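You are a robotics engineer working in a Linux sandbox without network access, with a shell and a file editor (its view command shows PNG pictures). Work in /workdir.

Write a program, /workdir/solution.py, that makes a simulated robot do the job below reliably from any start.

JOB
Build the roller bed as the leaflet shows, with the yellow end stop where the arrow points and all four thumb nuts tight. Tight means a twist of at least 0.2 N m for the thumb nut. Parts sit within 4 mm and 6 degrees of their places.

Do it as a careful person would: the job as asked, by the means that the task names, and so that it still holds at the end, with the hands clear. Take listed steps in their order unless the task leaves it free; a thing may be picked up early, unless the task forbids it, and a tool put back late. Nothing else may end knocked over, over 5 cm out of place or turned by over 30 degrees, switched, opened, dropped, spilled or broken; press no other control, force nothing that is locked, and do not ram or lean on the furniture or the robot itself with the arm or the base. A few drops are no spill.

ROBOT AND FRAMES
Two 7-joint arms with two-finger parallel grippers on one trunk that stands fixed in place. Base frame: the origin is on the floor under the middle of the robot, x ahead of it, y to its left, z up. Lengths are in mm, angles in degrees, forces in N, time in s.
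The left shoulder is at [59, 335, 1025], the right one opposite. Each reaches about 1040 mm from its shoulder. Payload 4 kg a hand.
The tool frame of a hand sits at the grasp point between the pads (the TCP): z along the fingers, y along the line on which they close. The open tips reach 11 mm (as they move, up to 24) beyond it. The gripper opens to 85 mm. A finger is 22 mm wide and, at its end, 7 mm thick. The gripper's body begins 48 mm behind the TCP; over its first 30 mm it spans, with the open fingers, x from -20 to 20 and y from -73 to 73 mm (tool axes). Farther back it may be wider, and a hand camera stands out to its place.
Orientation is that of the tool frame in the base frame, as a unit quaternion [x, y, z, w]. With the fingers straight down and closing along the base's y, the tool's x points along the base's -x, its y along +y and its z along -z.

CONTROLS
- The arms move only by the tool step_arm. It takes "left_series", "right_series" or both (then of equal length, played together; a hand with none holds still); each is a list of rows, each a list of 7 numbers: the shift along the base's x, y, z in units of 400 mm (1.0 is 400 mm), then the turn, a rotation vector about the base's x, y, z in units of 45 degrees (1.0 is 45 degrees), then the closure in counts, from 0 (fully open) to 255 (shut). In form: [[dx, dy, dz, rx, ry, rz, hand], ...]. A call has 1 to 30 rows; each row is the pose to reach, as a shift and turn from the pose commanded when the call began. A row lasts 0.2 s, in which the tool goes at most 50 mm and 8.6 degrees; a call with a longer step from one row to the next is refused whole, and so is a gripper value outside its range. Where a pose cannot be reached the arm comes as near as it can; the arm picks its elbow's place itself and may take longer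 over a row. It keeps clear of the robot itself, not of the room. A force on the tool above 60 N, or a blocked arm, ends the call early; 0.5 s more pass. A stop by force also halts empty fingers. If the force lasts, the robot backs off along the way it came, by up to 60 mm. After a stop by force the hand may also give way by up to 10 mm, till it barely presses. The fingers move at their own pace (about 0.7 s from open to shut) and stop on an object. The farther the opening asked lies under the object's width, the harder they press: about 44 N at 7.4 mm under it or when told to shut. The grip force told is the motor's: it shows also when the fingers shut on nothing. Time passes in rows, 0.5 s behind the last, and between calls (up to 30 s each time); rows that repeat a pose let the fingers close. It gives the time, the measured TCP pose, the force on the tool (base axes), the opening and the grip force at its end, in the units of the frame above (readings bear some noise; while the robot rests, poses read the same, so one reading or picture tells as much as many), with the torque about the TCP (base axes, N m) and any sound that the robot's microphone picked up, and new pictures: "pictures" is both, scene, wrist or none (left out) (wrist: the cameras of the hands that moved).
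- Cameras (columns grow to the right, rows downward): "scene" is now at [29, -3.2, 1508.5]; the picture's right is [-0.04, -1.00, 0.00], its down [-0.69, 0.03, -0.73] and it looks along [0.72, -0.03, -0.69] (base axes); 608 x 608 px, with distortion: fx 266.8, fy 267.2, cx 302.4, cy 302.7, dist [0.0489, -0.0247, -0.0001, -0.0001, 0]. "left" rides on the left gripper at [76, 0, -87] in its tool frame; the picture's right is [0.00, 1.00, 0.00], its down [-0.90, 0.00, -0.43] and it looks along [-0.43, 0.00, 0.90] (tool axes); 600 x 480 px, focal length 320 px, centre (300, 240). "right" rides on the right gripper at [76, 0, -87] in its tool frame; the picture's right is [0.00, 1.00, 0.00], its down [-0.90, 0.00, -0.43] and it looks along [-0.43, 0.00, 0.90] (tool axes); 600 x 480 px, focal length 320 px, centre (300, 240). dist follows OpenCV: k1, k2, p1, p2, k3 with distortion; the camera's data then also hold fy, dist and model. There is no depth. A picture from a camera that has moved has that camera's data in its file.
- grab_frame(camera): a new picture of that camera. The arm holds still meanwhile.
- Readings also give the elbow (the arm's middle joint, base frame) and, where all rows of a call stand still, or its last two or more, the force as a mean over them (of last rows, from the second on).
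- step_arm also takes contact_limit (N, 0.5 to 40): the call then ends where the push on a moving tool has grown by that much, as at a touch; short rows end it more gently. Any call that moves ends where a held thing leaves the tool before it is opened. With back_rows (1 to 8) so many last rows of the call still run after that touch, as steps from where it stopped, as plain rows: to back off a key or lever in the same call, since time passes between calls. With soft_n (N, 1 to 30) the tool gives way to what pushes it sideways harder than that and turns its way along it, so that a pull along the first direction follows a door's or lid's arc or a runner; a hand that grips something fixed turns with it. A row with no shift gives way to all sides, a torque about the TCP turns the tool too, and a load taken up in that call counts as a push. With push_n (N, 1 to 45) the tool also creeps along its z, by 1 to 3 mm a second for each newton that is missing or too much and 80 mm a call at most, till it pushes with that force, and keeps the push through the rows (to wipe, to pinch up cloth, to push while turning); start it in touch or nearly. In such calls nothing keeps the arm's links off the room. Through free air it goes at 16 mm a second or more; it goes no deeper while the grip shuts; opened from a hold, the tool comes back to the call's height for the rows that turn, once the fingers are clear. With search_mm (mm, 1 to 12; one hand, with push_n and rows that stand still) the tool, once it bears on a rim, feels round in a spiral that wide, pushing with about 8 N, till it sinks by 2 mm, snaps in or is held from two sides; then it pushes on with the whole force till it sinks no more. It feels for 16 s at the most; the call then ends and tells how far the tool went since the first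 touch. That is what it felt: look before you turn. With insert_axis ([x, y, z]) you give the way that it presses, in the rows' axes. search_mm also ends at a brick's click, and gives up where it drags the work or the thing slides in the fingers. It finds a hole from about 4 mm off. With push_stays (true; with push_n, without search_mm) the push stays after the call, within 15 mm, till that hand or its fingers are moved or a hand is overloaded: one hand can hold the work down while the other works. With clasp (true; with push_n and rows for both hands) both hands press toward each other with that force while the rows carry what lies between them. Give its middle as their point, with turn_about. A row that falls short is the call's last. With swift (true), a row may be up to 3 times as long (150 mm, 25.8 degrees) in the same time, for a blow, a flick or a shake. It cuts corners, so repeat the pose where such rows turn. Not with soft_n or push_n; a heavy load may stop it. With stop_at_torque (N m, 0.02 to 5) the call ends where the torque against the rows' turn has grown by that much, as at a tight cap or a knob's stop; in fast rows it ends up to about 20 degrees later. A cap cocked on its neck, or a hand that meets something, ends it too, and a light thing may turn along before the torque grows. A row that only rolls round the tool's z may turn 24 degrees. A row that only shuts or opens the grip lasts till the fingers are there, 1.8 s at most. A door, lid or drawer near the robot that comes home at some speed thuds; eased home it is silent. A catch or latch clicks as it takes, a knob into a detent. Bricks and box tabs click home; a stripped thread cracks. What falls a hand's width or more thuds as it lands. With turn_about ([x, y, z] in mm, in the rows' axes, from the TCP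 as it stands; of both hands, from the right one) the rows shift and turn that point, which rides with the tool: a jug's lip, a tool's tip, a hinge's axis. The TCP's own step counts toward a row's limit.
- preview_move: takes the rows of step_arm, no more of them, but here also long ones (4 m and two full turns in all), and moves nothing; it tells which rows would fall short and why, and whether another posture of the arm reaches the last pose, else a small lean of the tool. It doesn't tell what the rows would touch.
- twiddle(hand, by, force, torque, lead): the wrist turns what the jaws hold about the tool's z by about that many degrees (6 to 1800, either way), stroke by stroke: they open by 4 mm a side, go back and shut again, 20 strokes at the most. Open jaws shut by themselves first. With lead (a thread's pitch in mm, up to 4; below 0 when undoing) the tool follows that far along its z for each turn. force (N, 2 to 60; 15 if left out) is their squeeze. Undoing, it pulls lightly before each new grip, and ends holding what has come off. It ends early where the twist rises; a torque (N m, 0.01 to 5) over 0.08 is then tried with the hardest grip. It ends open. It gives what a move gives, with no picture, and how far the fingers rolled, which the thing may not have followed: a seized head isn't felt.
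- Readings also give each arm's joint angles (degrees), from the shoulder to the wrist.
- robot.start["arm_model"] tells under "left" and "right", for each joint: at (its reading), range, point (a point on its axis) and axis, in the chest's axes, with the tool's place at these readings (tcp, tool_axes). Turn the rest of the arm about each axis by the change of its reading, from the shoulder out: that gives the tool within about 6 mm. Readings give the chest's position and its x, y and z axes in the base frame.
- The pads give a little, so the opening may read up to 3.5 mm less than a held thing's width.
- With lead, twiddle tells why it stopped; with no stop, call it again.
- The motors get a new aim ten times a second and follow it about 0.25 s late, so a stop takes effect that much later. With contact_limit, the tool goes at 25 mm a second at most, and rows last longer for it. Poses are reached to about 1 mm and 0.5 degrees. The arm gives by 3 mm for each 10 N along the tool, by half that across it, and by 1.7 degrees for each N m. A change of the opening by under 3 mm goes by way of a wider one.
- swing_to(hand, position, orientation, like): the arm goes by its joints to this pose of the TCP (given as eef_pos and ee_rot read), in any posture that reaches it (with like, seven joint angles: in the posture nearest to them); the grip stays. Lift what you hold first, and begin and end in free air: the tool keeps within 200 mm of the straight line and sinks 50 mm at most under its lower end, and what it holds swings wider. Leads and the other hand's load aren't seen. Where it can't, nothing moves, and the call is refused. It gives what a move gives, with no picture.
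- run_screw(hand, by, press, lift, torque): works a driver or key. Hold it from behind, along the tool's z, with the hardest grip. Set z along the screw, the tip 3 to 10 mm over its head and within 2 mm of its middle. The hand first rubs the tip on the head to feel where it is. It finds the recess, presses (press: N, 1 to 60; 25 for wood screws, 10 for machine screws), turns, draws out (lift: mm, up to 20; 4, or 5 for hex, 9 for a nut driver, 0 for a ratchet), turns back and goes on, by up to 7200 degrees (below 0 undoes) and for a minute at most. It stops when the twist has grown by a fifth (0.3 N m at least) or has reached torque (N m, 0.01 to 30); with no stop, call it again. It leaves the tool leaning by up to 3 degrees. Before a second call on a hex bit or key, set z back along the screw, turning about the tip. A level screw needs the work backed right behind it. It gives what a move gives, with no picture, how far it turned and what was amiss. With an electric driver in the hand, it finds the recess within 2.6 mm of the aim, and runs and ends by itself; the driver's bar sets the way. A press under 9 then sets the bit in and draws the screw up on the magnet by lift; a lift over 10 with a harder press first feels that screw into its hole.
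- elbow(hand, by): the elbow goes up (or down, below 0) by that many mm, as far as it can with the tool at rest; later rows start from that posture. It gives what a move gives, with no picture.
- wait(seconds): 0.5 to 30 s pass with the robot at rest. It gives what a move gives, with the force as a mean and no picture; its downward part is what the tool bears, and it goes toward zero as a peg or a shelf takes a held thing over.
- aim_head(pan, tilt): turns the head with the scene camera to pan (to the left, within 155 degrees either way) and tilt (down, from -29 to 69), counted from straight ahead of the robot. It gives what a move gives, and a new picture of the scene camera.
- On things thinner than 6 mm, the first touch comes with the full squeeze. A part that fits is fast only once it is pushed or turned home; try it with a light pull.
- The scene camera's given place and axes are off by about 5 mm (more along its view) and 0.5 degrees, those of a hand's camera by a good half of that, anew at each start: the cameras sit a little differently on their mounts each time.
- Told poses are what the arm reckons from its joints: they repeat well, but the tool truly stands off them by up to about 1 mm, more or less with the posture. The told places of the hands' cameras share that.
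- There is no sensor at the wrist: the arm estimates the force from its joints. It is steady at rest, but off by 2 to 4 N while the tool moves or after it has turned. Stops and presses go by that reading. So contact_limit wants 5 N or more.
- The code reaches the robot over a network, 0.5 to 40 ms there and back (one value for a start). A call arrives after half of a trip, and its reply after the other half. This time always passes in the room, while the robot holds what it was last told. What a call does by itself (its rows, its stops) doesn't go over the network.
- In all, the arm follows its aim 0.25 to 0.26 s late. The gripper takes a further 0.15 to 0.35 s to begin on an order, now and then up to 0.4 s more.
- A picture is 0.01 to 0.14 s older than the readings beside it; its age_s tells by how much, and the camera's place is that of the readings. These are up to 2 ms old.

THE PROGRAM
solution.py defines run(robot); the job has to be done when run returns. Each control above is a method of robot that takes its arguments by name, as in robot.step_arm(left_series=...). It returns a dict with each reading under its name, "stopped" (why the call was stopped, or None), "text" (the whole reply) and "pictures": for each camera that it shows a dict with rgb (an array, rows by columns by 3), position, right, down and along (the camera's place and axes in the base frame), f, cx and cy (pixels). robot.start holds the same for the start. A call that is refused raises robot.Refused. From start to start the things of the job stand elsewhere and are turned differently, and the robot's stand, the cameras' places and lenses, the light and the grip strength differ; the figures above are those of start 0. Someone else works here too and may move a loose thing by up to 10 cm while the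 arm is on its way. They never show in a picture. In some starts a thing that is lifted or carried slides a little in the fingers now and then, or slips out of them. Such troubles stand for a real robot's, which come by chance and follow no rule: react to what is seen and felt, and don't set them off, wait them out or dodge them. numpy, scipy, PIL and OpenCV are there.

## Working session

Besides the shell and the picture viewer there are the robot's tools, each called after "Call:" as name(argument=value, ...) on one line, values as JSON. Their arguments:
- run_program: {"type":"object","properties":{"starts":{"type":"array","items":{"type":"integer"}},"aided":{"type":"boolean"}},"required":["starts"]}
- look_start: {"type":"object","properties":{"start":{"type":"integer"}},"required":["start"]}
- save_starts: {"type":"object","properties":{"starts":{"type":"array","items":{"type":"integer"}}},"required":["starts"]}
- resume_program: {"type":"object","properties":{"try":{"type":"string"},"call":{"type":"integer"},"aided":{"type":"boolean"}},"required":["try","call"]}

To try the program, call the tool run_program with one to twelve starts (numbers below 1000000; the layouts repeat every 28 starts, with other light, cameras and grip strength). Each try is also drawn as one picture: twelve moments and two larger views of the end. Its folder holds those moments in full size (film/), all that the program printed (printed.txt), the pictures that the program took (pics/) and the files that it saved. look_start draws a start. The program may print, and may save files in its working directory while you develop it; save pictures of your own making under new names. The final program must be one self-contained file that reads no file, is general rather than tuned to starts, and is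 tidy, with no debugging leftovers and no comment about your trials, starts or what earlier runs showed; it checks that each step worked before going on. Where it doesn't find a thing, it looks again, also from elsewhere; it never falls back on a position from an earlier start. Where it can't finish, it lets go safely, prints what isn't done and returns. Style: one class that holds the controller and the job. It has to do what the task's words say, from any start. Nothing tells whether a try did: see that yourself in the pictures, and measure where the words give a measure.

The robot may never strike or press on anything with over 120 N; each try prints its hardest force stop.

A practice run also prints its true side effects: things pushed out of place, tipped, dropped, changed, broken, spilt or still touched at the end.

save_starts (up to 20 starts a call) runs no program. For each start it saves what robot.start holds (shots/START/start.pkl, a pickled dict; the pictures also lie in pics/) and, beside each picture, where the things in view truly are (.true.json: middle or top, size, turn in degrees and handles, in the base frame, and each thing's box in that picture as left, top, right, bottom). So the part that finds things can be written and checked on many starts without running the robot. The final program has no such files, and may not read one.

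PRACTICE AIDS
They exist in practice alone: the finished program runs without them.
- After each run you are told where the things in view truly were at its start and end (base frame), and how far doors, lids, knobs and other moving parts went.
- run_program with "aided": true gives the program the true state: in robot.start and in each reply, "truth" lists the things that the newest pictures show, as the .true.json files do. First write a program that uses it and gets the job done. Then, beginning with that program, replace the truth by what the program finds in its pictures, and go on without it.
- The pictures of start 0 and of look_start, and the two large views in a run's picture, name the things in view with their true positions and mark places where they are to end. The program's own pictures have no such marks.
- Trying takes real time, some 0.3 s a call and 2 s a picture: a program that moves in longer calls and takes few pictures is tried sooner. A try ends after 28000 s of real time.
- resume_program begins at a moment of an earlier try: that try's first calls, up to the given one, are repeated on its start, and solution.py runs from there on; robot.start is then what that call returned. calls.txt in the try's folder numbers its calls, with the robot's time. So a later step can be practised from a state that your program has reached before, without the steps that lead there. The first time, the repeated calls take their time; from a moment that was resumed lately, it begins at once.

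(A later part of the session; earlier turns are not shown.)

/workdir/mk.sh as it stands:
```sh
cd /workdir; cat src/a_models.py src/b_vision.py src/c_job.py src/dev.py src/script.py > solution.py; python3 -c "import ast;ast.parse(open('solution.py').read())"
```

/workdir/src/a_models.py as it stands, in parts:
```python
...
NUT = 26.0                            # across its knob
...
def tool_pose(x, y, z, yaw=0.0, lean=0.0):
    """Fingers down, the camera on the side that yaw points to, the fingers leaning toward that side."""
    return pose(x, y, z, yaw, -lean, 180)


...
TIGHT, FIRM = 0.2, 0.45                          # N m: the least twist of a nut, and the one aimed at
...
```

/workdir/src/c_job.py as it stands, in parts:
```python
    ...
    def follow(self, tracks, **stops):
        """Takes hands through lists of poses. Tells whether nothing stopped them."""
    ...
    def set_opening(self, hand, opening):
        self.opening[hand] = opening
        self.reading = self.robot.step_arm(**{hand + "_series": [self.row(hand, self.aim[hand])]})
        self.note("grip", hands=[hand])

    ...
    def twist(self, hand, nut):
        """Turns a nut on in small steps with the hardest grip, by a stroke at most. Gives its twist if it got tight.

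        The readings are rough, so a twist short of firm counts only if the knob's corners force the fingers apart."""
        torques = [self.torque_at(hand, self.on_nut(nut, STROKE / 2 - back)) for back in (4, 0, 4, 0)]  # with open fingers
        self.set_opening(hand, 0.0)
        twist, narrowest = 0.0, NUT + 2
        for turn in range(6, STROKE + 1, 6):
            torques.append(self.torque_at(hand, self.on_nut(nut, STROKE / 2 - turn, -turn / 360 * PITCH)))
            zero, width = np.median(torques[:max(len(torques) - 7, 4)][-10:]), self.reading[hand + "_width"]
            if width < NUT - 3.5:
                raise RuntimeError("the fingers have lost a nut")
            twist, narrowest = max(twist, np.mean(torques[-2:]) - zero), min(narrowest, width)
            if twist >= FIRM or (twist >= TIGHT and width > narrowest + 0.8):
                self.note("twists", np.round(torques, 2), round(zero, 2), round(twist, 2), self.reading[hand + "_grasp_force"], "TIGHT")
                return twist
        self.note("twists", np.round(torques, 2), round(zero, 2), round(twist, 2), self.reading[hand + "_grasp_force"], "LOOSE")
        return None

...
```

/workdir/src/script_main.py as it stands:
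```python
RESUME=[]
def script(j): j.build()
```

```bash
cd /workdir && grep -E "step|open" runs/030_start124/log.txt; grep move runs/030_start124/log.txt | cut -c1-200 | head -30
```

```text
   step 1 t 0.04 est -0.29 w 26.9 g 23.5
   step 2 t -0.01 est -0.28 w 26.9 g 22.7
   step 3 t -0.17 est -0.42 w 26.9 g 23.1
   step 4 t -0.19 est -0.48 w 26.3 g 23.2
   step 5 t -0.34 est -0.64 w 26.0 g 22.6
   step 6 t -0.14 est -0.43 w 25.2 g 22.9
   step 7 t 0.14 est -0.14 w 25.5 g 22.4
   step 8 t 0.02 est -0.28 w 26.3 g 22.8
   step 9 t 0.03 est -0.2 w 26.9 g 23.1
   step 10 t 0.05 est -0.2 w 26.9 g 22.8
   step 11 t -0.07 est -0.37 w 26.9 g 22.7
   step 12 t -0.17 est -0.46 w 26.3 g 23.2
   step 13 t -0.19 est -0.4 w 25.5 g 23.0
   step 14 t -0.03 est -0.37 w 24.9 g 23.0
   step 15 t 0.01 est -0.22 w 26.0 g 22.9
   step 16 t -0.02 est -0.27 w 26.3 g 22.2
   step 17 t -0.10 est -0.44 w 26.9 g 23.3
   step 18 t -0.07 est -0.35 w 26.9 g 22.5
   step 19 t -0.05 est -0.31 w 26.9 g 23.1
   step 20 t -0.19 est -0.42 w 26.3 g 22.4
   step 21 t -0.26 est -0.57 w 25.5 g 22.4
   step 22 t 0.11 est -0.09 w 25.2 g 22.6
   step 23 t -0.01 est -0.27 w 26.0 g 23.1
   step 24 t -0.01 est -0.23 w 26.3 g 22.5
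   step 25 t 0.02 est -0.26 w 26.9 g 22.6
   open 0 t -0.22 est -0.42 w 30.8
   open 1 t -0.21 est -0.39 w 30.8
   open 2 t -0.16 est -0.39 w 30.8
   open 3 t -0.12 est -0.36 w 30.8
   open 4 t -0.18 est -0.34 w 31.1
   open 5 t -0.19 est -0.36 w 31.1
1 t1297 move | l [721.9 142.4 817.6  69.    0. ] e[ 0.3 -0.6  0.4  0.6  0.   0.2] F[-1.6, 1.3, -1.6] T[-0.45, -0.17, -0.29] w26.9 J[24, 67, 29, 38, -27, 80, -76]
2 t1298 move | l [721.9 142.4 817.6  63.    0. ] e[0.9 0.7 0.5 0.4 0.  0.2] F[-0.1, 1.6, -2.5] T[-0.25, -0.22, -0.28] w26.9 J[23, 66, 28, 38, -26, 79, -70]
3 t1299 move | l [721.9 142.4 817.6  57.    0. ] e[ 0.5 -0.3  0.3  0.1 -0.   0.3] F[-2.8, 0.6, -2.8] T[-0.4, -0.27, -0.42] w26.9 J[23, 66, 27, 38, -25, 79, -64]
4 t1300 move | l [721.9 142.4 817.6  51.    0. ] e[0.8 0.5 0.4 0.2 0.  0.3] F[0.6, 2.2, -3.7] T[-0.42, -0.12, -0.48] w26.3 J[23, 66, 26, 38, -24, 79, -58]
5 t1301 move | l [721.9 142.4 817.6  45.    0. ] e[ 0.7 -0.1  0.5 -0.1  0.2  0.1] F[-1.1, 1.6, -2.7] T[-0.25, -0.11, -0.64] w26.0 J[22, 66, 24, 38, -23, 79, -52]
6 t1302 move | l [721.9 142.4 817.6  39.    0. ] e[ 0.5 -0.3  0.5  0.3  0.2  0.2] F[-2.9, 1.9, -1.0] T[-0.44, -0.23, -0.43] w25.2 J[22, 66, 24, 38, -22, 79, -47]
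7 t1303 move | l [721.9 142.4 817.6  33.    0. ] e[ 0.7 -0.1  0.4  0.7 -0.   0.1] F[-2.7, 1.8, -3.3] T[-0.47, -0.35, -0.14] w25.5 J[22, 66, 23, 38, -21, 78, -42]
8 t1304 move | l [721.9 142.4 817.6  27.    0. ] e[ 0.8 -0.1  0.4  0.5  0.1  0.1] F[0.4, 0.3, -2.9] T[-0.22, -0.01, -0.28] w26.3 J[22, 66, 22, 38, -20, 78, -36]
9 t1305 move | l [721.9 142.4 817.6  21.    0. ] e[ 0.6 -0.2  0.3  0.4  0.1  0.2] F[-1.3, 1.2, -4.4] T[-0.26, -0.25, -0.2] w26.9 J[22, 66, 20, 38, -19, 78, -30]
10 t1306 move | l [721.9 142.4 817.6  15.    0. ] e[ 0.8 -0.2  0.2  0.5  0.1  0.1] F[-1.7, 1.9, -2.1] T[-0.49, -0.23, -0.2] w26.9 J[22, 66, 21, 38, -20, 78, -24]
11 t1307 move | l [721.9 142.4 817.6   9.    0. ] e[ 0.8 -0.2  0.2  0.4  0.1  0.2] F[-1.6, 1.9, -2.4] T[-0.32, -0.22, -0.37] w26.9 J[21, 66, 20, 38, -18, 78, -18]
12 t1308 move | l [721.9 142.4 817.6   3.    0. ] e[ 0.7 -0.3  0.2  0.2  0.1  0.2] F[-1.9, 2.6, -3.0] T[-0.41, -0.34, -0.46] w26.3 J[21, 66, 19, 38, -18, 78, -12]
13 t1308 move | l [721.9 142.4 817.6  -3.    0. ] e[ 0.8 -0.2  0.2  0.   0.1 -0. ] F[-1.5, 1.2, -2.8] T[-0.36, -0.17, -0.4] w25.5 J[21, 66, 18, 38, -17, 78, -7]
14 t1309 move | l [721.9 142.4 817.6  -9.    0. ] e[ 0.6 -0.2  0.2  0.5  0.1 -0. ] F[-1.9, 1.9, -3.8] T[-0.47, -0.18, -0.37] w24.9 J[20, 66, 17, 38, -16, 78, -1]
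15 t1310 move | l [721.9 142.4 817.6 -15.    0. ] e[ 0.6 -0.3  0.1  0.4  0.1  0.1] F[-1.2, 0.5, -3.0] T[-0.23, -0.17, -0.22] w26.0 J[20, 66, 16, 38, -15, 78, 4]
16 t1311 move | l [721.9 142.4 817.6 -21.    0. ] e[ 0.6 -0.3  0.   0.4  0.2  0.2] F[-2.1, 0.2, -2.9] T[-0.08, -0.31, -0.27] w26.3 J[20, 66, 15, 38, -14, 77, 10]
17 t1313 move | l [721.9 142.4 817.6 -27.    0. ] e[ 0.4 -0.3  0.   0.4  0.1  0.2] F[-2.0, 1.7, -3.2] T[-0.33, -0.15, -0.44] w26.9 J[20, 66, 14, 38, -12, 77, 16]
18 t1314 move | l [721.9 142.4 817.6 -33.    0. ] e[ 0.7 -0.3  0.1  0.4  0.1 -0.1] F[-3.3, 1.0, -3.1] T[-0.43, -0.05, -0.35] w26.9 J[19, 66, 12, 38, -12, 77, 21]
19 t1315 move | l [721.9 142.4 817.6 -39.    0. ] e[ 0.9 -0.5  0.2  0.4 -0.1 -0.2] F[0.0, -0.8, -3.3] T[-0.36, 0.07, -0.31] w26.9 J[19, 66, 11, 38, -11, 77, 27]
20 t1316 move | l [721.9 142.4 817.6 -45.    0. ] e[ 0.5 -0.1  0.4  0.1 -0.1 -0.3] F[-3.0, -1.1, -3.0] T[-0.4, -0.27, -0.42] w26.3 J[18, 65, 10, 38, -10, 77, 33]
21 t1317 move | l [721.9 142.4 817.6 -51.    0. ] e[ 0.4 -0.1  0.6  0.1  0.2 -0.1] F[-2.1, 0.7, -2.6] T[-0.35, -0.06, -0.57] w25.5 J[18, 66, 9, 38, -8, 77, 38]
22 t1318 move | l [721.9 142.4 817.6 -57.    0. ] e[ 0.7 -0.6  0.7  0.5  0.1 -0.2] F[-1.7, -1.1, -4.0] T[-0.33, -0.23, -0.09] w25.2 J[18, 66, 8, 38, -8, 78, 44]
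23 t1318 move | l [721.9 142.4 817.6 -63.    0. ] e[ 0.6 -0.1  0.7  0.4  0.1 -0.5] F[-4.2, 0.3, -3.2] T[-0.34, -0.04, -0.27] w26.0 J[18, 66, 7, 37, -7, 78, 49]
24 t1319 move | l [721.9 142.4 817.6 -69.    0. ] e[ 0.4  0.1  0.8  0.3  0.  -0.2] F[-2.4, 1.5, -2.0] T[-0.32, -0.13, -0.23] w26.3 J[17, 65, 6, 38, -6, 77, 55]
25 t1320 move | l [721.9 142.4 817.6 -75.    0. ] e[ 0.4 -0.8  0.7  0.5  0.  -0.2] F[-2.6, -1.1, -2.6] T[-0.21, -0.03, -0.26] w26.9 J[17, 66, 5, 38, -5, 77, 61]
27 t1323 move | l [721.9 142.4 817.6 -75.    0. ] e[ 0.6  0.4  0.5 -0.   0.  -0.2] F[-1.0, 0.6, -3.5] T[-0.12, -0.08, -0.42] w30.8 J[17, 66, 5, 38, -5, 77, 61]
28 t1324 move | l [721.9 142.4 817.6 -71.    0. ] e[ 0.7 -0.5  0.9 -0.  -0.1 -0.2] F[-1.3, 1.1, -2.1] T[-0.27, -0.15, -0.39] w30.8 J[17, 66, 5, 38, -5, 77, 57]
29 t1325 move | l [721.9 142.4 817.6 -75.    0. ] e[ 0.7 -0.1  0.6  0.1  0.  -0.2] F[-1.4, 1.5, -1.3] T[-0.3, -0.22, -0.39] w30.8 J[17, 66, 5, 38, -4, 77, 61]
30 t1326 move | l [721.9 142.4 817.6 -71.    0. ] e[ 0.6  0.4  0.3  0.2 -0.  -0.3] F[-0.7, 0.5, -2.4] T[-0.19, -0.14, -0.36] w30.8 J[17, 66, 5, 38, -5, 77, 57]
31 t1327 move | l [721.9 142.4 817.6 -75.    0. ] e[ 0.5  0.2  0.4 -0.   0.  -0.2] F[-1.7, 0.5, -1.8] T[-0.22, -0.27, -0.34] w31.1 J[17, 66, 4, 38, -4, 77, 61]
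```

```bash
cd /workdir && ls runs/029_start124 | grep -v pkl; ls runs/029_start124/film | head -20; cat runs/029_start124/printed.txt; ls runs/030_start124 | head -20
```

```text
calls.txt
film
film.png
log.txt
pics
printed.txt
solution.py
00_0s.png
01_50s.png
02_101s.png
03_150s.png
04_213s.png
05_299s.png
06_474s.png
07_657s.png
08_813s.png
09_954s.png
10_1179s.png
11_1309s.png
A nut is tight, with a twist of about 0.35 N m.
A nut is tight, with a twist of about 0.44 N m.
A nut is tight, with a twist of about 0.30 N m.
A nut is tight, with a twist of about 0.21 N m.
The roller bed is built and its four nuts are tight.
calls.txt
film
film.png
log.txt
printed.txt
solution.py
```

```bash
cd /workdir && cat > src/script.py <<'EOF'
RESUME=[]
def script(j):
    h='left'
    j.aim[h]=tool_pose(721.9,142.4,817.6,75); j.opening[h]=0.0
    j.set_opening(h, NUT+5)
EOF
sh mk.sh
```

```text
(no output)
```

Call:
resume_program(try="029_start124", call=828)

```text
start 124: the program ran to its end; ended at 1298 s after 1 calls; force stops 0; side effects: none; picture: runs/031_start124/film.png
truly, at the start (base frame, mm): roller bed base middle [695.0, -17.0, 769.0], turned -82.0 degrees; notched rail middle [700.0, 185.0, 754.0], turned 0.0 degrees; keeper strip middle [678.0, 244.0, 751.0], turned -1.0 degrees; notched rail middle [746.0, -232.0, 754.0], turned -2.0 degrees; keeper strip middle [704.0, -289.0, 751.0], turned 0.0 degrees; roller middle [572.0, 400.0, 759.0], turned -109.0 degrees; roller middle [629.0, 380.0, 759.0], turned -109.0 degrees; roller middle [685.0, 361.0, 759.0], turned -109.0 degrees; roller middle [552.0, -406.0, 759.0], turned -85.0 degrees; roller middle [612.0, -400.0, 759.0], turned -85.0 degrees; roller middle [671.0, -395.0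, 759.0], turned -85.0 degrees; end stop middle [550.0, 54.0, 756.0], turned -93.0 degrees; thumb nut middle [804.0, 290.0, 749.0], turned -16.0 degrees; thumb nut middle [879.0, 298.0, 749.0], turned 29.0 degrees; thumb nut middle [738.0, -355.0, 749.0], turned 6.0 degrees; thumb nut middle [764.0, -451.0, 749.0], turned 8.0 degrees
truly, at the end (base frame, mm): roller bed base middle [649.0, -4.0, 769.0], turned -89.0 degrees; notched rail middle [574.0, -5.0, 766.0], turned -89.0 degrees; keeper strip middle [574.0, -6.0, 791.0], turned -89.0 degrees; notched rail middle [725.0, -3.0, 766.0], turned 91.0 degrees; keeper strip middle [725.0, -2.0, 791.0], turned 91.0 degrees; roller middle [647.0, 20.0, 775.0], turned 1.0 degrees; roller middle [647.0, 68.0, 775.0], turned 1.0 degrees; roller middle [646.0, 116.0, 775.0], turned 1.0 degrees; roller middle [648.0, -27.0, 775.0], turned -179.0 degrees; roller middle [650.0, -76.0, 775.0], turned -179.0 degrees; roller middle [651.0, -124.0, 775.0], turned -179.0 degrees; end stop middle [652.0, -149.0, 800.0], turned 1.0 degrees; thumb nut middle [572.0, 140.0, 793.0], turned -48.0 degrees; thumb nut middle [722.0, 142.0, 793.0], turned 16.0 degrees; thumb nut middle [576.0, -150.0, 797.0], turned -20.0 degrees; thumb nut middle [726.0, -148.0, 797.0], turned -19.0 degrees
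```

```bash
cd /workdir && cat > src/script.py <<'EOF'
RESUME=[]
def script(j):
    h='left'
    j.aim[h]=tool_pose(721.9,142.4,817.6,75); j.opening[h]=0.0
    j.follow({h:[tool_pose(721.9,142.4,817.6,75-k*22.5) for k in range(1,8)]})
    j.set_opening(h, NUT+5)
EOF
sh mk.sh
```

```text
(no output)
```

Call:
resume_program(try="029_start124", call=828)

```text
start 124: the program ran to its end; ended at 1301 s after 2 calls; force stops 0; side effects: none; picture: runs/032_start124/film.png
truly, at the start (base frame, mm): roller bed base middle [695.0, -17.0, 769.0], turned -82.0 degrees; notched rail middle [700.0, 185.0, 754.0], turned 0.0 degrees; keeper strip middle [678.0, 244.0, 751.0], turned -1.0 degrees; notched rail middle [746.0, -232.0, 754.0], turned -2.0 degrees; keeper strip middle [704.0, -289.0, 751.0], turned 0.0 degrees; roller middle [572.0, 400.0, 759.0], turned -109.0 degrees; roller middle [629.0, 380.0, 759.0], turned -109.0 degrees; roller middle [685.0, 361.0, 759.0], turned -109.0 degrees; roller middle [552.0, -406.0, 759.0], turned -85.0 degrees; roller middle [612.0, -400.0, 759.0], turned -85.0 degrees; roller middle [671.0, -395.0, 759.0], turned -85.0 degrees; end stop middle [550.0, 54.0, 756.0], turned -93.0 degrees; thumb nut middle [804.0, 290.0, 749.0], turned -16.0 degrees; thumb nut middle [879.0, 298.0, 749.0], turned 29.0 degrees; thumb nut middle [738.0, -355.0, 749.0], turned 6.0 degrees; thumb nut middle [764.0, -451.0, 749.0], turned 8.0 degrees
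truly, at the end (base frame, mm): roller bed base middle [649.0, -4.0, 769.0], turned -89.0 degrees; notched rail middle [574.0, -5.0, 766.0], turned -89.0 degrees; keeper strip middle [574.0, -6.0, 791.0], turned -89.0 degrees; notched rail middle [725.0, -3.0, 766.0], turned 91.0 degrees; keeper strip middle [725.0, -2.0, 791.0], turned 91.0 degrees; roller middle [647.0, 20.0, 775.0], turned 1.0 degrees; roller middle [646.0, 68.0, 775.0], turned 1.0 degrees; roller middle [646.0, 116.0, 775.0], turned 1.0 degrees; roller middle [648.0, -27.0, 775.0], turned -179.0 degrees; roller middle [650.0, -76.0, 775.0], turned -179.0 degrees; roller middle [651.0, -124.0, 775.0], turned -179.0 degrees; end stop middle [652.0, -149.0, 800.0], turned 1.0 degrees; thumb nut middle [572.0, 140.0, 793.0], turned -48.0 degrees; thumb nut middle [722.0, 142.0, 793.0], turned 13.0 degrees; thumb nut middle [576.0, -150.0, 797.0], turned -20.0 degrees; thumb nut middle [726.0, -148.0, 797.0], turned -19.0 degrees
```

```bash
cd /workdir && cp src/script_main.py src/script.py && python3 - <<'EOF'
p='src/c_job.py'; s=open(p).read()
s=s.replace("""        The readings are rough, so a twist short of firm counts only if the knob's corners force the fingers apart.\"\"\"""",
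"""        The readings are rough, so a twist short of firm counts only once the fingers have been forced over several
        of the knob's corners.\"\"\"""")
s=s.replace("twist, narrowest = 0.0, NUT + 2\n","twist, narrowest, forced = 0.0, NUT + 2, 0\n")
s=s.replace("""            if twist >= FIRM or (twist >= TIGHT and width > narrowest + 0.8):
""","""            forced += width > narrowest + 0.8
            if twist >= FIRM or (twist >= TIGHT and forced > 12):
""")
open(p,'w').write(s)
EOF
sh mk.sh; sed -n '/def twist/,/return None/p' src/c_job.py
```

```text
    def twist(self, hand, nut):
        """Turns a nut on in small steps with the hardest grip, by a stroke at most. Gives its twist if it got tight.

        The readings are rough, so a twist short of firm counts only once the fingers have been forced over several
        of the knob's corners."""
        torques = [self.torque_at(hand, self.on_nut(nut, STROKE / 2 - back)) for back in (4, 0, 4, 0)]  # with open fingers
        self.set_opening(hand, 0.0)
        twist, narrowest, forced = 0.0, NUT + 2, 0
        for turn in range(6, STROKE + 1, 6):
            torques.append(self.torque_at(hand, self.on_nut(nut, STROKE / 2 - turn, -turn / 360 * PITCH)))
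            zero, width = np.median(torques[:max(len(torques) - 7, 4)][-10:]), self.reading[hand + "_width"]
            if width < NUT - 3.5:
                raise RuntimeError("the fingers have lost a nut")
            twist, narrowest = max(twist, np.mean(torques[-2:]) - zero), min(narrowest, width)
            forced += width > narrowest + 0.8
            if twist >= FIRM or (twist >= TIGHT and forced > 12):
                self.note("twists", np.round(torques, 2), round(zero, 2), round(twist, 2), self.reading[hand + "_grasp_force"], "TIGHT")
                return twist
        self.note("twists", np.round(torques, 2), round(zero, 2), round(twist, 2), self.reading[hand + "_grasp_force"], "LOOSE")
        return None
```

Call:
run_program(starts=[118,119,127,129,130,131,132,133])

```text
start 118: the program ran to its end; ended at 1417 s after 920 calls; force stops 0; side effects: none; picture: runs/033_start118/film.png
truly, at the start (base frame, mm): roller bed base middle [691.0, -37.0, 769.0], turned -85.0 degrees; notched rail middle [746.0, 165.0, 754.0], turned -1.0 degrees; keeper strip middle [743.0, 232.0, 751.0], turned 2.0 degrees; notched rail middle [713.0, -241.0, 754.0], turned -2.0 degrees; keeper strip middle [695.0, -285.0, 751.0], turned 0.0 degrees; roller middle [562.0, 344.0, 759.0], turned -87.0 degrees; roller middle [622.0, 347.0, 759.0], turned -87.0 degrees; roller middle [682.0, 350.0, 759.0], turned -87.0 degrees; roller middle [577.0, -448.0, 759.0], turned -77.0 degrees; roller middle [636.0, -435.0, 759.0], turned -77.0 degrees; roller middle [694.0, -422.0, 759.0], turned -77.0 degrees; end stop middle [546.0, -121.0, 756.0], turned -101.0 degrees; thumb nut middle [835.0, 293.0, 749.0], turned -13.0 degrees; thumb nut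 middle [789.0, 393.0, 749.0], turned -32.0 degrees; thumb nut middle [887.0, -337.0, 749.0], turned 25.0 degrees; thumb nut middle [781.0, -401.0, 749.0], turned 25.0 degrees
truly, at the end (base frame, mm): roller bed base middle [647.0, -32.0, 769.0], turned -89.0 degrees; notched rail middle [572.0, -34.0, 766.0], turned -89.0 degrees; keeper strip middle [722.0, -31.0, 791.0], turned -89.0 degrees; notched rail middle [722.0, -31.0, 766.0], turned 91.0 degrees; keeper strip middle [571.0, -34.0, 791.0], turned 91.0 degrees; roller middle [647.0, -8.0, 775.0], turned 2.0 degrees; roller middle [645.0, 39.0, 775.0], turned 1.0 degrees; roller middle [644.0, 87.0, 775.0], turned 1.0 degrees; roller middle [648.0, -56.0, 775.0], turned -178.0 degrees; roller middle [648.0, -104.0, 775.0], turned -178.0 degrees; roller middle [649.0, -152.0, 775.0], turned -179.0 degrees; end stop middle [650.0, -177.0, 800.0], turned 1.0 degrees; thumb nut middle [719.0, 115.0, 793.0], turned -31.0 degrees; thumb nut middle [569.0, 112.0, 793.0], turned -78.0 degrees; thumb nut middle [725.0, -175.0, 797.0], turned 15.0 degrees; thumb nut middle [575.0, -178.0, 797.0], turned -14.0 degrees
Setback: the stop isn't where it was.
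A nut is tight, with a twist of about 0.30 N m.
A nut is tight, with a twist of about 0.33 N m.
A nut is tight, with a twist of about 0.42 N m.
A nut is tight, with a twist of about 0.40 N m.
The roller bed is built and its four nuts are tight.

start 119: the program ran to its end; ended at 1591 s after 1031 calls; force stops 0; side effects: none; picture: runs/033_start119/film.png
truly, at the start (base frame, mm): roller bed base middle [698.0, -27.0, 769.0], turned -95.0 degrees; notched rail middle [741.0, 191.0, 754.0], turned 3.0 degrees; keeper strip middle [676.0, 242.0, 751.0], turned 0.0 degrees; notched rail middle [704.0, -227.0, 754.0], turned 0.0 degrees; keeper strip middle [723.0, -299.0, 751.0], turned 1.0 degrees; roller middle [561.0, 357.0, 759.0], turned -87.0 degrees; roller middle [621.0, 361.0, 759.0], turned -87.0 degrees; roller middle [681.0, 364.0, 759.0], turned -87.0 degrees; roller middle [565.0, -441.0, 759.0], turned -99.0 degrees; roller middle [624.0, -450.0, 759.0], turned -99.0 degrees; roller middle [683.0, -460.0, 759.0], turned -99.0 degrees; end stop middle [535.0, 6.0, 756.0], turned -92.0 degrees; thumb nut middle [895.0, 275.0, 749.0], turned -37.0 degrees; thumb nut middle [770.0, -353.0, 749.0], turned -22.0 degrees; thumb nut middle [821.0, -346.0, 749.0], turned 19.0 degrees; roller rest middle [621.0, 361.0, 745.0], turned -87.0 degrees
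truly, at the end (base frame, mm): roller bed base middle [648.0, -11.0, 769.0], turned -93.0 degrees; notched rail middle [573.0, -6.0, 766.0], turned -93.0 degrees; keeper strip middle [723.0, -15.0, 791.0], turned -93.0 degrees; notched rail middle [723.0, -15.0, 766.0], turned 87.0 degrees; keeper strip middle [574.0, -6.0, 791.0], turned 87.0 degrees; roller middle [650.0, 14.0, 775.0], turned -3.0 degrees; roller middle [653.0, 61.0, 775.0], turned -3.0 degrees; roller middle [655.0, 109.0, 775.0], turned -3.0 degrees; roller middle [647.0, -34.0, 775.0], turned 177.0 degrees; roller middle [644.0, -83.0, 775.0], turned 177.0 degrees; roller middle [642.0, -130.0, 775.0], turned 177.0 degrees; end stop middle [641.0, -155.0, 800.0], turned -3.0 degrees; thumb nut middle [730.0, 130.0, 793.0], turned -75.0 degrees; thumb nut middle [581.0, 138.0, 793.0], turned -15.0 degrees; thumb nut middle [565.0, -152.0, 797.0], turned -68.0 degrees; thumb nut middle [715.0, -160.0, 797.0], turned -21.0 degrees
Setback: the rail slipped out of the fingers.
Setback: the rail slipped out of the fingers.
Setback: the roller slipped out of the fingers.
Setback: the nut isn't where it was.
A nut is tight, with a twist of about 0.35 N m.
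A nut is tight, with a twist of about 0.41 N m.
A nut is tight, with a twist of about 0.33 N m.
A nut is tight, with a twist of about 0.43 N m.
The roller bed is built and its four nuts are tight.

start 127: the program ran to its end; ended at 1619 s after 1078 calls; force stops 0; side effects: none; picture: runs/033_start127/film.png
truly, at the start (base frame, mm): roller bed base middle [692.0, -12.0, 769.0], turned -94.0 degrees; notched rail middle [682.0, 189.0, 754.0], turned 0.0 degrees; keeper strip middle [720.0, 250.0, 751.0], turned 0.0 degrees; notched rail middle [801.0, -226.0, 754.0], turned 6.0 degrees; keeper strip middle [681.0, -294.0, 751.0], turned 3.0 degrees; roller middle [548.0, 381.0, 759.0], turned -94.0 degrees; roller middle [608.0, 377.0, 759.0], turned -94.0 degrees; roller middle [668.0, 373.0, 759.0], turned -94.0 degrees; roller middle [557.0, -460.0, 759.0], turned -87.0 degrees; roller middle [617.0, -456.0, 759.0], turned -87.0 degrees; roller middle [677.0, -453.0, 759.0], turned -87.0 degrees; end stop middle [550.0, -85.0, 756.0], turned -94.0 degrees; thumb nut middle [726.0, 305.0, 749.0], turned 31.0 degrees; thumb nut middle [876.0, -338.0, 749.0], turned 31.0 degrees; thumb nut middle [750.0, -408.0, 749.0], turned -34.0 degrees; roller rest middle [617.0, -456.0, 745.0], turned -87.0 degrees
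truly, at the end (base frame, mm): roller bed base middle [649.0, -6.0, 769.0], turned -92.0 degrees; notched rail middle [573.0, -3.0, 766.0], turned -92.0 degrees; keeper strip middle [724.0, -8.0, 791.0], turned -92.0 degrees; notched rail middle [724.0, -8.0, 766.0], turned 88.0 degrees; keeper strip middle [575.0, -2.0, 791.0], turned 88.0 degrees; roller middle [650.0, 18.0, 775.0], turned -2.0 degrees; roller middle [651.0, 67.0, 775.0], turned -2.0 degrees; roller middle [653.0, 114.0, 775.0], turned -2.0 degrees; roller middle [648.0, -29.0, 775.0], turned 178.0 degrees; roller middle [647.0, -77.0, 775.0], turned 178.0 degrees; roller middle [645.0, -125.0, 775.0], turned 178.0 degrees; end stop middle [645.0, -151.0, 800.0], turned -2.0 degrees; thumb nut middle [579.0, 142.0, 793.0], turned -4.0 degrees; thumb nut middle [729.0, 137.0, 793.0], turned -54.0 degrees; thumb nut middle [719.0, -153.0, 797.0], turned -5.0 degrees; thumb nut middle [569.0, -148.0, 797.0], turned -68.0 degrees
Setback: the roller slipped out of the fingers.
Setback: the roller slipped out of the fingers.
Setback: the roller slipped out of the fingers.
Setback: the roller slipped out of the fingers.
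A nut is tight, with a twist of about 0.50 N m.
A nut is tight, with a twist of about 0.57 N m.
A nut is tight, with a twist of about 0.45 N m.
A nut is tight, with a twist of about 0.45 N m.
The roller bed is built and its four nuts are tight.

start 129: the program ran to its end; ended at 1214 s after 787 calls; force stops 0; side effects: none; picture: runs/033_start129/film.png
truly, at the start (base frame, mm): roller bed base middle [699.0, -11.0, 769.0], turned -93.0 degrees; notched rail middle [692.0, 197.0, 754.0], turned 0.0 degrees; keeper strip middle [716.0, 235.0, 751.0], turned -1.0 degrees; notched rail middle [687.0, -214.0, 754.0], turned 3.0 degrees; keeper strip middle [711.0, -287.0, 751.0], turned -6.0 degrees; roller middle [553.0, 390.0, 759.0], turned -75.0 degrees; roller middle [611.0, 405.0, 759.0], turned -75.0 degrees; roller middle [669.0, 420.0, 759.0], turned -75.0 degrees; roller middle [580.0, -481.0, 759.0], turned -53.0 degrees; roller middle [628.0, -445.0, 759.0], turned -53.0 degrees; roller middle [676.0, -410.0, 759.0], turned -53.0 degrees; end stop middle [574.0, 65.0, 756.0], turned -91.0 degrees; thumb nut middle [742.0, 285.0, 749.0], turned 23.0 degrees; thumb nut middle [860.0, 323.0, 749.0], turned -8.0 degrees; thumb nut middle [829.0, -355.0, 749.0], turned -16.0 degrees; roller rest middle [611.0, 405.0, 745.0], turned -75.0 degrees
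truly, at the end (base frame, mm): roller bed base middle [644.0, -12.0, 769.0], turned -91.0 degrees; notched rail middle [569.0, -10.0, 766.0], turned -91.0 degrees; keeper strip middle [719.0, -15.0, 791.0], turned -91.0 degrees; notched rail middle [720.0, -14.0, 766.0], turned 89.0 degrees; keeper strip middle [570.0, -10.0, 791.0], turned 89.0 degrees; roller middle [646.0, 12.0, 775.0], turned -1.0 degrees; roller middle [645.0, -36.0, 775.0], turned -1.0 degrees; roller middle [647.0, 60.0, 775.0], turned -1.0 degrees; roller middle [644.0, -84.0, 775.0], turned -1.0 degrees; roller middle [643.0, -132.0, 775.0], turned -1.0 degrees; roller middle [648.0, 108.0, 775.0], turned -1.0 degrees; end stop middle [642.0, -157.0, 800.0], turned -1.0 degrees; thumb nut middle [573.0, 134.0, 793.0], turned -22.0 degrees; thumb nut middle [723.0, 131.0, 793.0], turned -54.0 degrees; thumb nut middle [716.0, -159.0, 797.0], turned -75.0 degrees; thumb nut middle [566.0, -156.0, 797.0], turned -39.0 degrees
A nut is tight, with a twist of about 0.46 N m.
A nut is tight, with a twist of about 0.48 N m.
A nut is tight, with a twist of about 0.46 N m.
A nut is tight, with a twist of about 0.48 N m.
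The roller bed is built and its four nuts are tight.

start 130: the program ran to its end; ended at 1571 s after 1053 calls; force stops 0; side effects: none; picture: runs/033_start130/film.png
truly, at the start (base frame, mm): roller bed base middle [735.0, -36.0, 769.0], turned -85.0 degrees; notched rail middle [696.0, 188.0, 754.0], turned -5.0 degrees; keeper strip middle [700.0, 237.0, 751.0], turned 0.0 degrees; notched rail middle [704.0, -238.0, 754.0], turned -2.0 degrees; keeper strip middle [695.0, -296.0, 751.0], turned -2.0 degrees; roller middle [564.0, 348.0, 759.0], turned -77.0 degrees; roller middle [623.0, 362.0, 759.0], turned -77.0 degrees; roller middle [681.0, 376.0, 759.0], turned -77.0 degrees; roller middle [558.0, -426.0, 759.0], turned -86.0 degrees; roller middle [618.0, -421.0, 759.0], turned -86.0 degrees; roller middle [678.0, -417.0, 759.0], turned -86.0 degrees; end stop middle [567.0, -36.0, 756.0], turned -96.0 degrees; thumb nut middle [784.0, 296.0, 749.0], turned -22.0 degrees; thumb nut middle [778.0, 399.0, 749.0], turned 17.0 degrees; thumb nut middle [841.0, -366.0, 749.0], turned 13.0 degrees; thumb nut middle [742.0, -436.0, 749.0], turned -20.0 degrees
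truly, at the end (base frame, mm): roller bed base middle [646.0, -23.0, 769.0], turned -88.0 degrees; notched rail middle [570.0, -27.0, 766.0], turned -88.0 degrees; keeper strip middle [571.0, -27.0, 791.0], turned -87.0 degrees; notched rail middle [720.0, -20.0, 766.0], turned 92.0 degrees; keeper strip middle [720.0, -19.0, 791.0], turned 93.0 degrees; roller middle [643.0, 0.0, 775.0], turned 3.0 degrees; roller middle [641.0, 49.0, 775.0], turned 3.0 degrees; roller middle [639.0, 96.0, 775.0], turned 3.0 degrees; roller middle [645.0, -47.0, 775.0], turned -177.0 degrees; roller middle [648.0, -95.0, 775.0], turned -178.0 degrees; roller middle [650.0, -143.0, 775.0], turned -177.0 degrees; end stop middle [652.0, -168.0, 800.0], turned 3.0 degrees; thumb nut middle [714.0, 125.0, 793.0], turned -32.0 degrees; thumb nut middle [565.0, 118.0, 793.0], turned -8.0 degrees; thumb nut middle [727.0, -165.0, 797.0], turned -29.0 degrees; thumb nut middle [577.0, -171.0, 797.0], turned -55.0 degrees
Setback: the rail doesn't go into its place.
Setback: the rail isn't where it was.
A nut is tight, with a twist of about 0.30 N m.
A nut is tight, with a twist of about 0.27 N m.
A nut is tight, with a twist of about 0.23 N m.
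A nut is tight, with a twist of about 0.30 N m.
The roller bed is built and its four nuts are tight.

start 131: the program ran to its end; ended at 1468 s after 976 calls; force stops 0; side effects: none; picture: runs/033_start131/film.png
truly, at the start (base frame, mm): roller bed base middle [687.0, -17.0, 769.0], turned -92.0 degrees; notched rail middle [715.0, 182.0, 754.0], turned -1.0 degrees; keeper strip middle [684.0, 235.0, 751.0], turned -1.0 degrees; notched rail middle [690.0, -229.0, 754.0], turned 1.0 degrees; keeper strip middle [774.0, -275.0, 751.0], turned 0.0 degrees; roller middle [581.0, 400.0, 759.0], turned -79.0 degrees; roller middle [640.0, 411.0, 759.0], turned -79.0 degrees; roller middle [699.0, 422.0, 759.0], turned -79.0 degrees; roller middle [563.0, -403.0, 759.0], turned -90.0 degrees; roller middle [623.0, -403.0, 759.0], turned -90.0 degrees; roller middle [683.0, -403.0, 759.0], turned -90.0 degrees; end stop middle [554.0, -70.0, 756.0], turned -89.0 degrees; thumb nut middle [782.0, 289.0, 749.0], turned -25.0 degrees; thumb nut middle [692.0, 294.0, 749.0], turned 32.0 degrees; thumb nut middle [863.0, -344.0, 749.0], turned -24.0 degrees; thumb nut middle [754.0, -353.0, 749.0], turned -25.0 degrees
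truly, at the end (base frame, mm): roller bed base middle [647.0, -10.0, 769.0], turned -92.0 degrees; notched rail middle [572.0, -8.0, 766.0], turned -92.0 degrees; keeper strip middle [571.0, -8.0, 791.0], turned -92.0 degrees; notched rail middle [722.0, -12.0, 766.0], turned 88.0 degrees; keeper strip middle [722.0, -12.0, 791.0], turned 89.0 degrees; roller middle [648.0, 14.0, 775.0], turned -1.0 degrees; roller middle [648.0, 61.0, 775.0], turned -2.0 degrees; roller middle [649.0, 109.0, 775.0], turned -1.0 degrees; roller middle [647.0, -35.0, 775.0], turned 179.0 degrees; roller middle [645.0, -82.0, 775.0], turned 178.0 degrees; roller middle [644.0, -130.0, 775.0], turned 178.0 degrees; end stop middle [643.0, -156.0, 800.0], turned -2.0 degrees; thumb nut middle [726.0, 133.0, 793.0], turned -44.0 degrees; thumb nut middle [576.0, 137.0, 793.0], turned -16.0 degrees; thumb nut middle [718.0, -157.0, 797.0], turned -62.0 degrees; thumb nut middle [568.0, -153.0, 797.0], turned -73.0 degrees
Setback: the rail isn't where it was.
A nut is tight, with a twist of about 0.46 N m.
A nut is tight, with a twist of about 0.49 N m.
A nut is tight, with a twist of about 0.51 N m.
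A nut is tight, with a twist of about 0.45 N m.
The roller bed is built and its four nuts are tight.

start 132: the program ran to its end; ended at 1035 s after 686 calls; force stops 0; side effects: none; picture: runs/033_start132/film.png
truly, at the start (base frame, mm): roller bed base middle [719.0, -25.0, 769.0], turned -91.0 degrees; notched rail middle [680.0, 193.0, 754.0], turned 0.0 degrees; keeper strip middle [736.0, 239.0, 751.0], turned 1.0 degrees; notched rail middle [669.0, -233.0, 754.0], turned -2.0 degrees; keeper strip middle [754.0, -292.0, 751.0], turned 0.0 degrees; roller middle [576.0, 414.0, 759.0], turned -97.0 degrees; roller middle [635.0, 407.0, 759.0], turned -97.0 degrees; roller middle [695.0, 399.0, 759.0], turned -97.0 degrees; roller middle [559.0, -467.0, 759.0], turned -72.0 degrees; roller middle [616.0, -448.0, 759.0], turned -72.0 degrees; roller middle [673.0, -429.0, 759.0], turned -72.0 degrees; end stop middle [548.0, -18.0, 756.0], turned -80.0 degrees; thumb nut middle [787.0, 294.0, 749.0], turned -16.0 degrees; thumb nut middle [676.0, 283.0, 749.0], turned -7.0 degrees; thumb nut middle [796.0, -341.0, 749.0], turned 0.0 degrees; thumb nut middle [860.0, -375.0, 749.0], turned -35.0 degrees
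truly, at the end (base frame, mm): roller bed base middle [643.0, -16.0, 769.0], turned -92.0 degrees; notched rail middle [568.0, -14.0, 766.0], turned -92.0 degrees; keeper strip middle [718.0, -18.0, 791.0], turned -92.0 degrees; notched rail middle [718.0, -18.0, 766.0], turned 88.0 degrees; keeper strip middle [569.0, -14.0, 791.0], turned 88.0 degrees; roller middle [644.0, 8.0, 775.0], turned -1.0 degrees; roller middle [646.0, 56.0, 775.0], turned -2.0 degrees; roller middle [647.0, 104.0, 775.0], turned -1.0 degrees; roller middle [642.0, -40.0, 775.0], turned 179.0 degrees; roller middle [641.0, -88.0, 775.0], turned 179.0 degrees; roller middle [641.0, -136.0, 775.0], turned 179.0 degrees; end stop middle [639.0, -161.0, 800.0], turned -1.0 degrees; thumb nut middle [868.0, 366.0, 751.0], turned -111.0 degrees; thumb nut middle [572.0, 131.0, 793.0], turned -69.0 degrees; thumb nut middle [564.0, -159.0, 797.0], turned -51.0 degrees; thumb nut middle [860.0, -375.0, 749.0], turned -35.0 degrees
Setback: the keeper slipped out of the fingers.
A nut is tight, with a twist of about 0.42 N m.
A nut is tight, with a twist of about 0.40 N m.
Setback: the nut slipped out of the fingers.
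Setback: a part is out of the hands' reach.
Setback: a part is out of the hands' reach.
Setback: a part is out of the hands' reach.
Setback: a part is out of the hands' reach.
Setback: a part is out of the hands' reach.
Not done: 2 x nut

start 133: the program ran to its end; ended at 1308 s after 820 calls; force stops 0; side effects: none; picture: runs/033_start133/film.png
truly, at the start (base frame, mm): roller bed base middle [684.0, -33.0, 769.0], turned -89.0 degrees; notched rail middle [692.0, 179.0, 754.0], turned -1.0 degrees; keeper strip middle [737.0, 231.0, 751.0], turned -5.0 degrees; notched rail middle [719.0, -234.0, 754.0], turned 1.0 degrees; keeper strip middle [713.0, -282.0, 751.0], turned 2.0 degrees; roller middle [549.0, 350.0, 759.0], turned -84.0 degrees; roller middle [608.0, 357.0, 759.0], turned -84.0 degrees; roller middle [668.0, 364.0, 759.0], turned -84.0 degrees; roller middle [542.0, -419.0, 759.0], turned -91.0 degrees; roller middle [602.0, -420.0, 759.0], turned -91.0 degrees; roller middle [662.0, -420.0, 759.0], turned -91.0 degrees; end stop middle [532.0, 15.0, 756.0], turned -91.0 degrees; thumb nut middle [858.0, 286.0, 749.0], turned -3.0 degrees; thumb nut middle [780.0, 318.0, 749.0], turned 1.0 degrees; thumb nut middle [718.0, -352.0, 749.0], turned -24.0 degrees; thumb nut middle [745.0, -451.0, 749.0], turned -22.0 degrees
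truly, at the end (base frame, mm): roller bed base middle [642.0, -25.0, 769.0], turned -91.0 degrees; notched rail middle [567.0, -23.0, 766.0], turned -91.0 degrees; keeper strip middle [717.0, -26.0, 791.0], turned -91.0 degrees; notched rail middle [717.0, -26.0, 766.0], turned 89.0 degrees; keeper strip middle [567.0, -23.0, 791.0], turned 89.0 degrees; roller middle [644.0, 0.0, 775.0], turned -1.0 degrees; roller middle [644.0, 47.0, 775.0], turned -1.0 degrees; roller middle [645.0, 95.0, 775.0], turned -1.0 degrees; roller middle [642.0, -48.0, 775.0], turned 179.0 degrees; roller middle [641.0, -96.0, 775.0], turned 179.0 degrees; roller middle [640.0, -144.0, 775.0], turned 179.0 degrees; end stop middle [639.0, -170.0, 800.0], turned -1.0 degrees; thumb nut middle [719.0, 118.0, 793.0], turned -33.0 degrees; thumb nut middle [569.0, 121.0, 793.0], turned -27.0 degrees; thumb nut middle [564.0, -169.0, 797.0], turned -71.0 degrees; thumb nut middle [714.0, -172.0, 797.0], turned -67.0 degrees
Setback: the stop isn't where it was.
A nut is tight, with a twist of about 0.51 N m.
A nut is tight, with a twist of about 0.48 N m.
A nut is tight, with a twist of about 0.51 N m.
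A nut is tight, with a twist of about 0.50 N m.
The roller bed is built and its four nuts are tight.
```

```bash
cd /workdir; grep -n -E "SETBACK|examine|plan|suspect|CHECKPOINT" runs/033_start132/log.txt | tail -42 | cut -c1-200
```

```text
324:209 t312 plan roller right 18 0.0 [ 673. -430.  775.  108.   -0.  180.] [ 640. -137.  791.   -2.   -0.  180.]
354:231 t341 CHECKPOINT roller
355:231 t341 plan keeper right 16 0.0 [ 775. -293.  772.   -0.  -20.  180.] [570.   5. 813.  88. -20. 180.]
389:255 t374 CHECKPOINT keeper
390:255 t374 plan keeper left 39 0.0 [754. 239. 772.   1. -30. 180.] [719. -36. 812. -92. -30. 180.]
399:263 t386 SETBACK the keeper slipped out of the fingers
406:269 t392 CHECKPOINT stock
415:277 t404 suspect keeper [52.13  0.97] [735. 240. 743.   1.   1.   1.]
421:286 t428 examine keeper [735. 240.] 0.93 [ 735.7  240.2  739.7 -179.3    0.1  359.5]
422:286 t428 CHECKPOINT stocked
423:286 t428 plan keeper left 40 0.0 [753. 240. 772.   0. -30. 181.] [719. -36. 813. -92. -30. 180.]
457:310 t463 CHECKPOINT keeper
458:310 t463 plan stop left 29 0.0 [624. 192. 778.   0. -20. 180.] [ 634. -161.  822.   -1.  -20.  180.]
492:334 t495 CHECKPOINT stop
493:334 t495 plan nut left 12 0.0 [677. 282. 772.  -0.  -0. 180.] [572. 131. 822.  -2.  -0. 180.]
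646:470 t708 CHECKPOINT nut
647:470 t708 plan nut right 15 0.0 [ 794. -342.  773.    0.  -10.  180.] [ 560. -160.  827.   -2.  -10.  180.]
804:610 t927 CHECKPOINT nut
805:610 t927 plan nut left 17 0.0 [785. 294. 773. -15. -10. 180.] [720. 127. 823.  -2. -10. 180.]
815:619 t942 SETBACK the nut slipped out of the fingers
822:625 t950 CHECKPOINT stock
827:633 t964 suspect nut [17.04  0.74] [852. 358. 758.   0.  55.   1.]
833:642 t978 examine nut [852. 358.] 0.9 [861.9 367.  745.4   0.1  49.3   3.9]
834:642 t978 CHECKPOINT stocked
835:642 t978 plan
836:642 t978 SETBACK a part is out of the hands' reach
843:648 t984 CHECKPOINT stock
848:653 t990 CHECKPOINT stocked
849:653 t990 plan
850:653 t990 SETBACK a part is out of the hands' reach
857:659 t1001 CHECKPOINT stock
862:662 t1002 CHECKPOINT stocked
863:662 t1002 plan
864:662 t1002 SETBACK a part is out of the hands' reach
871:668 t1012 CHECKPOINT stock
876:671 t1013 CHECKPOINT stocked
877:671 t1013 plan
878:671 t1013 SETBACK a part is out of the hands' reach
885:677 t1024 CHECKPOINT stock
890:680 t1025 CHECKPOINT stocked
891:680 t1025 plan
892:680 t1025 SETBACK a part is out of the hands' reach
```

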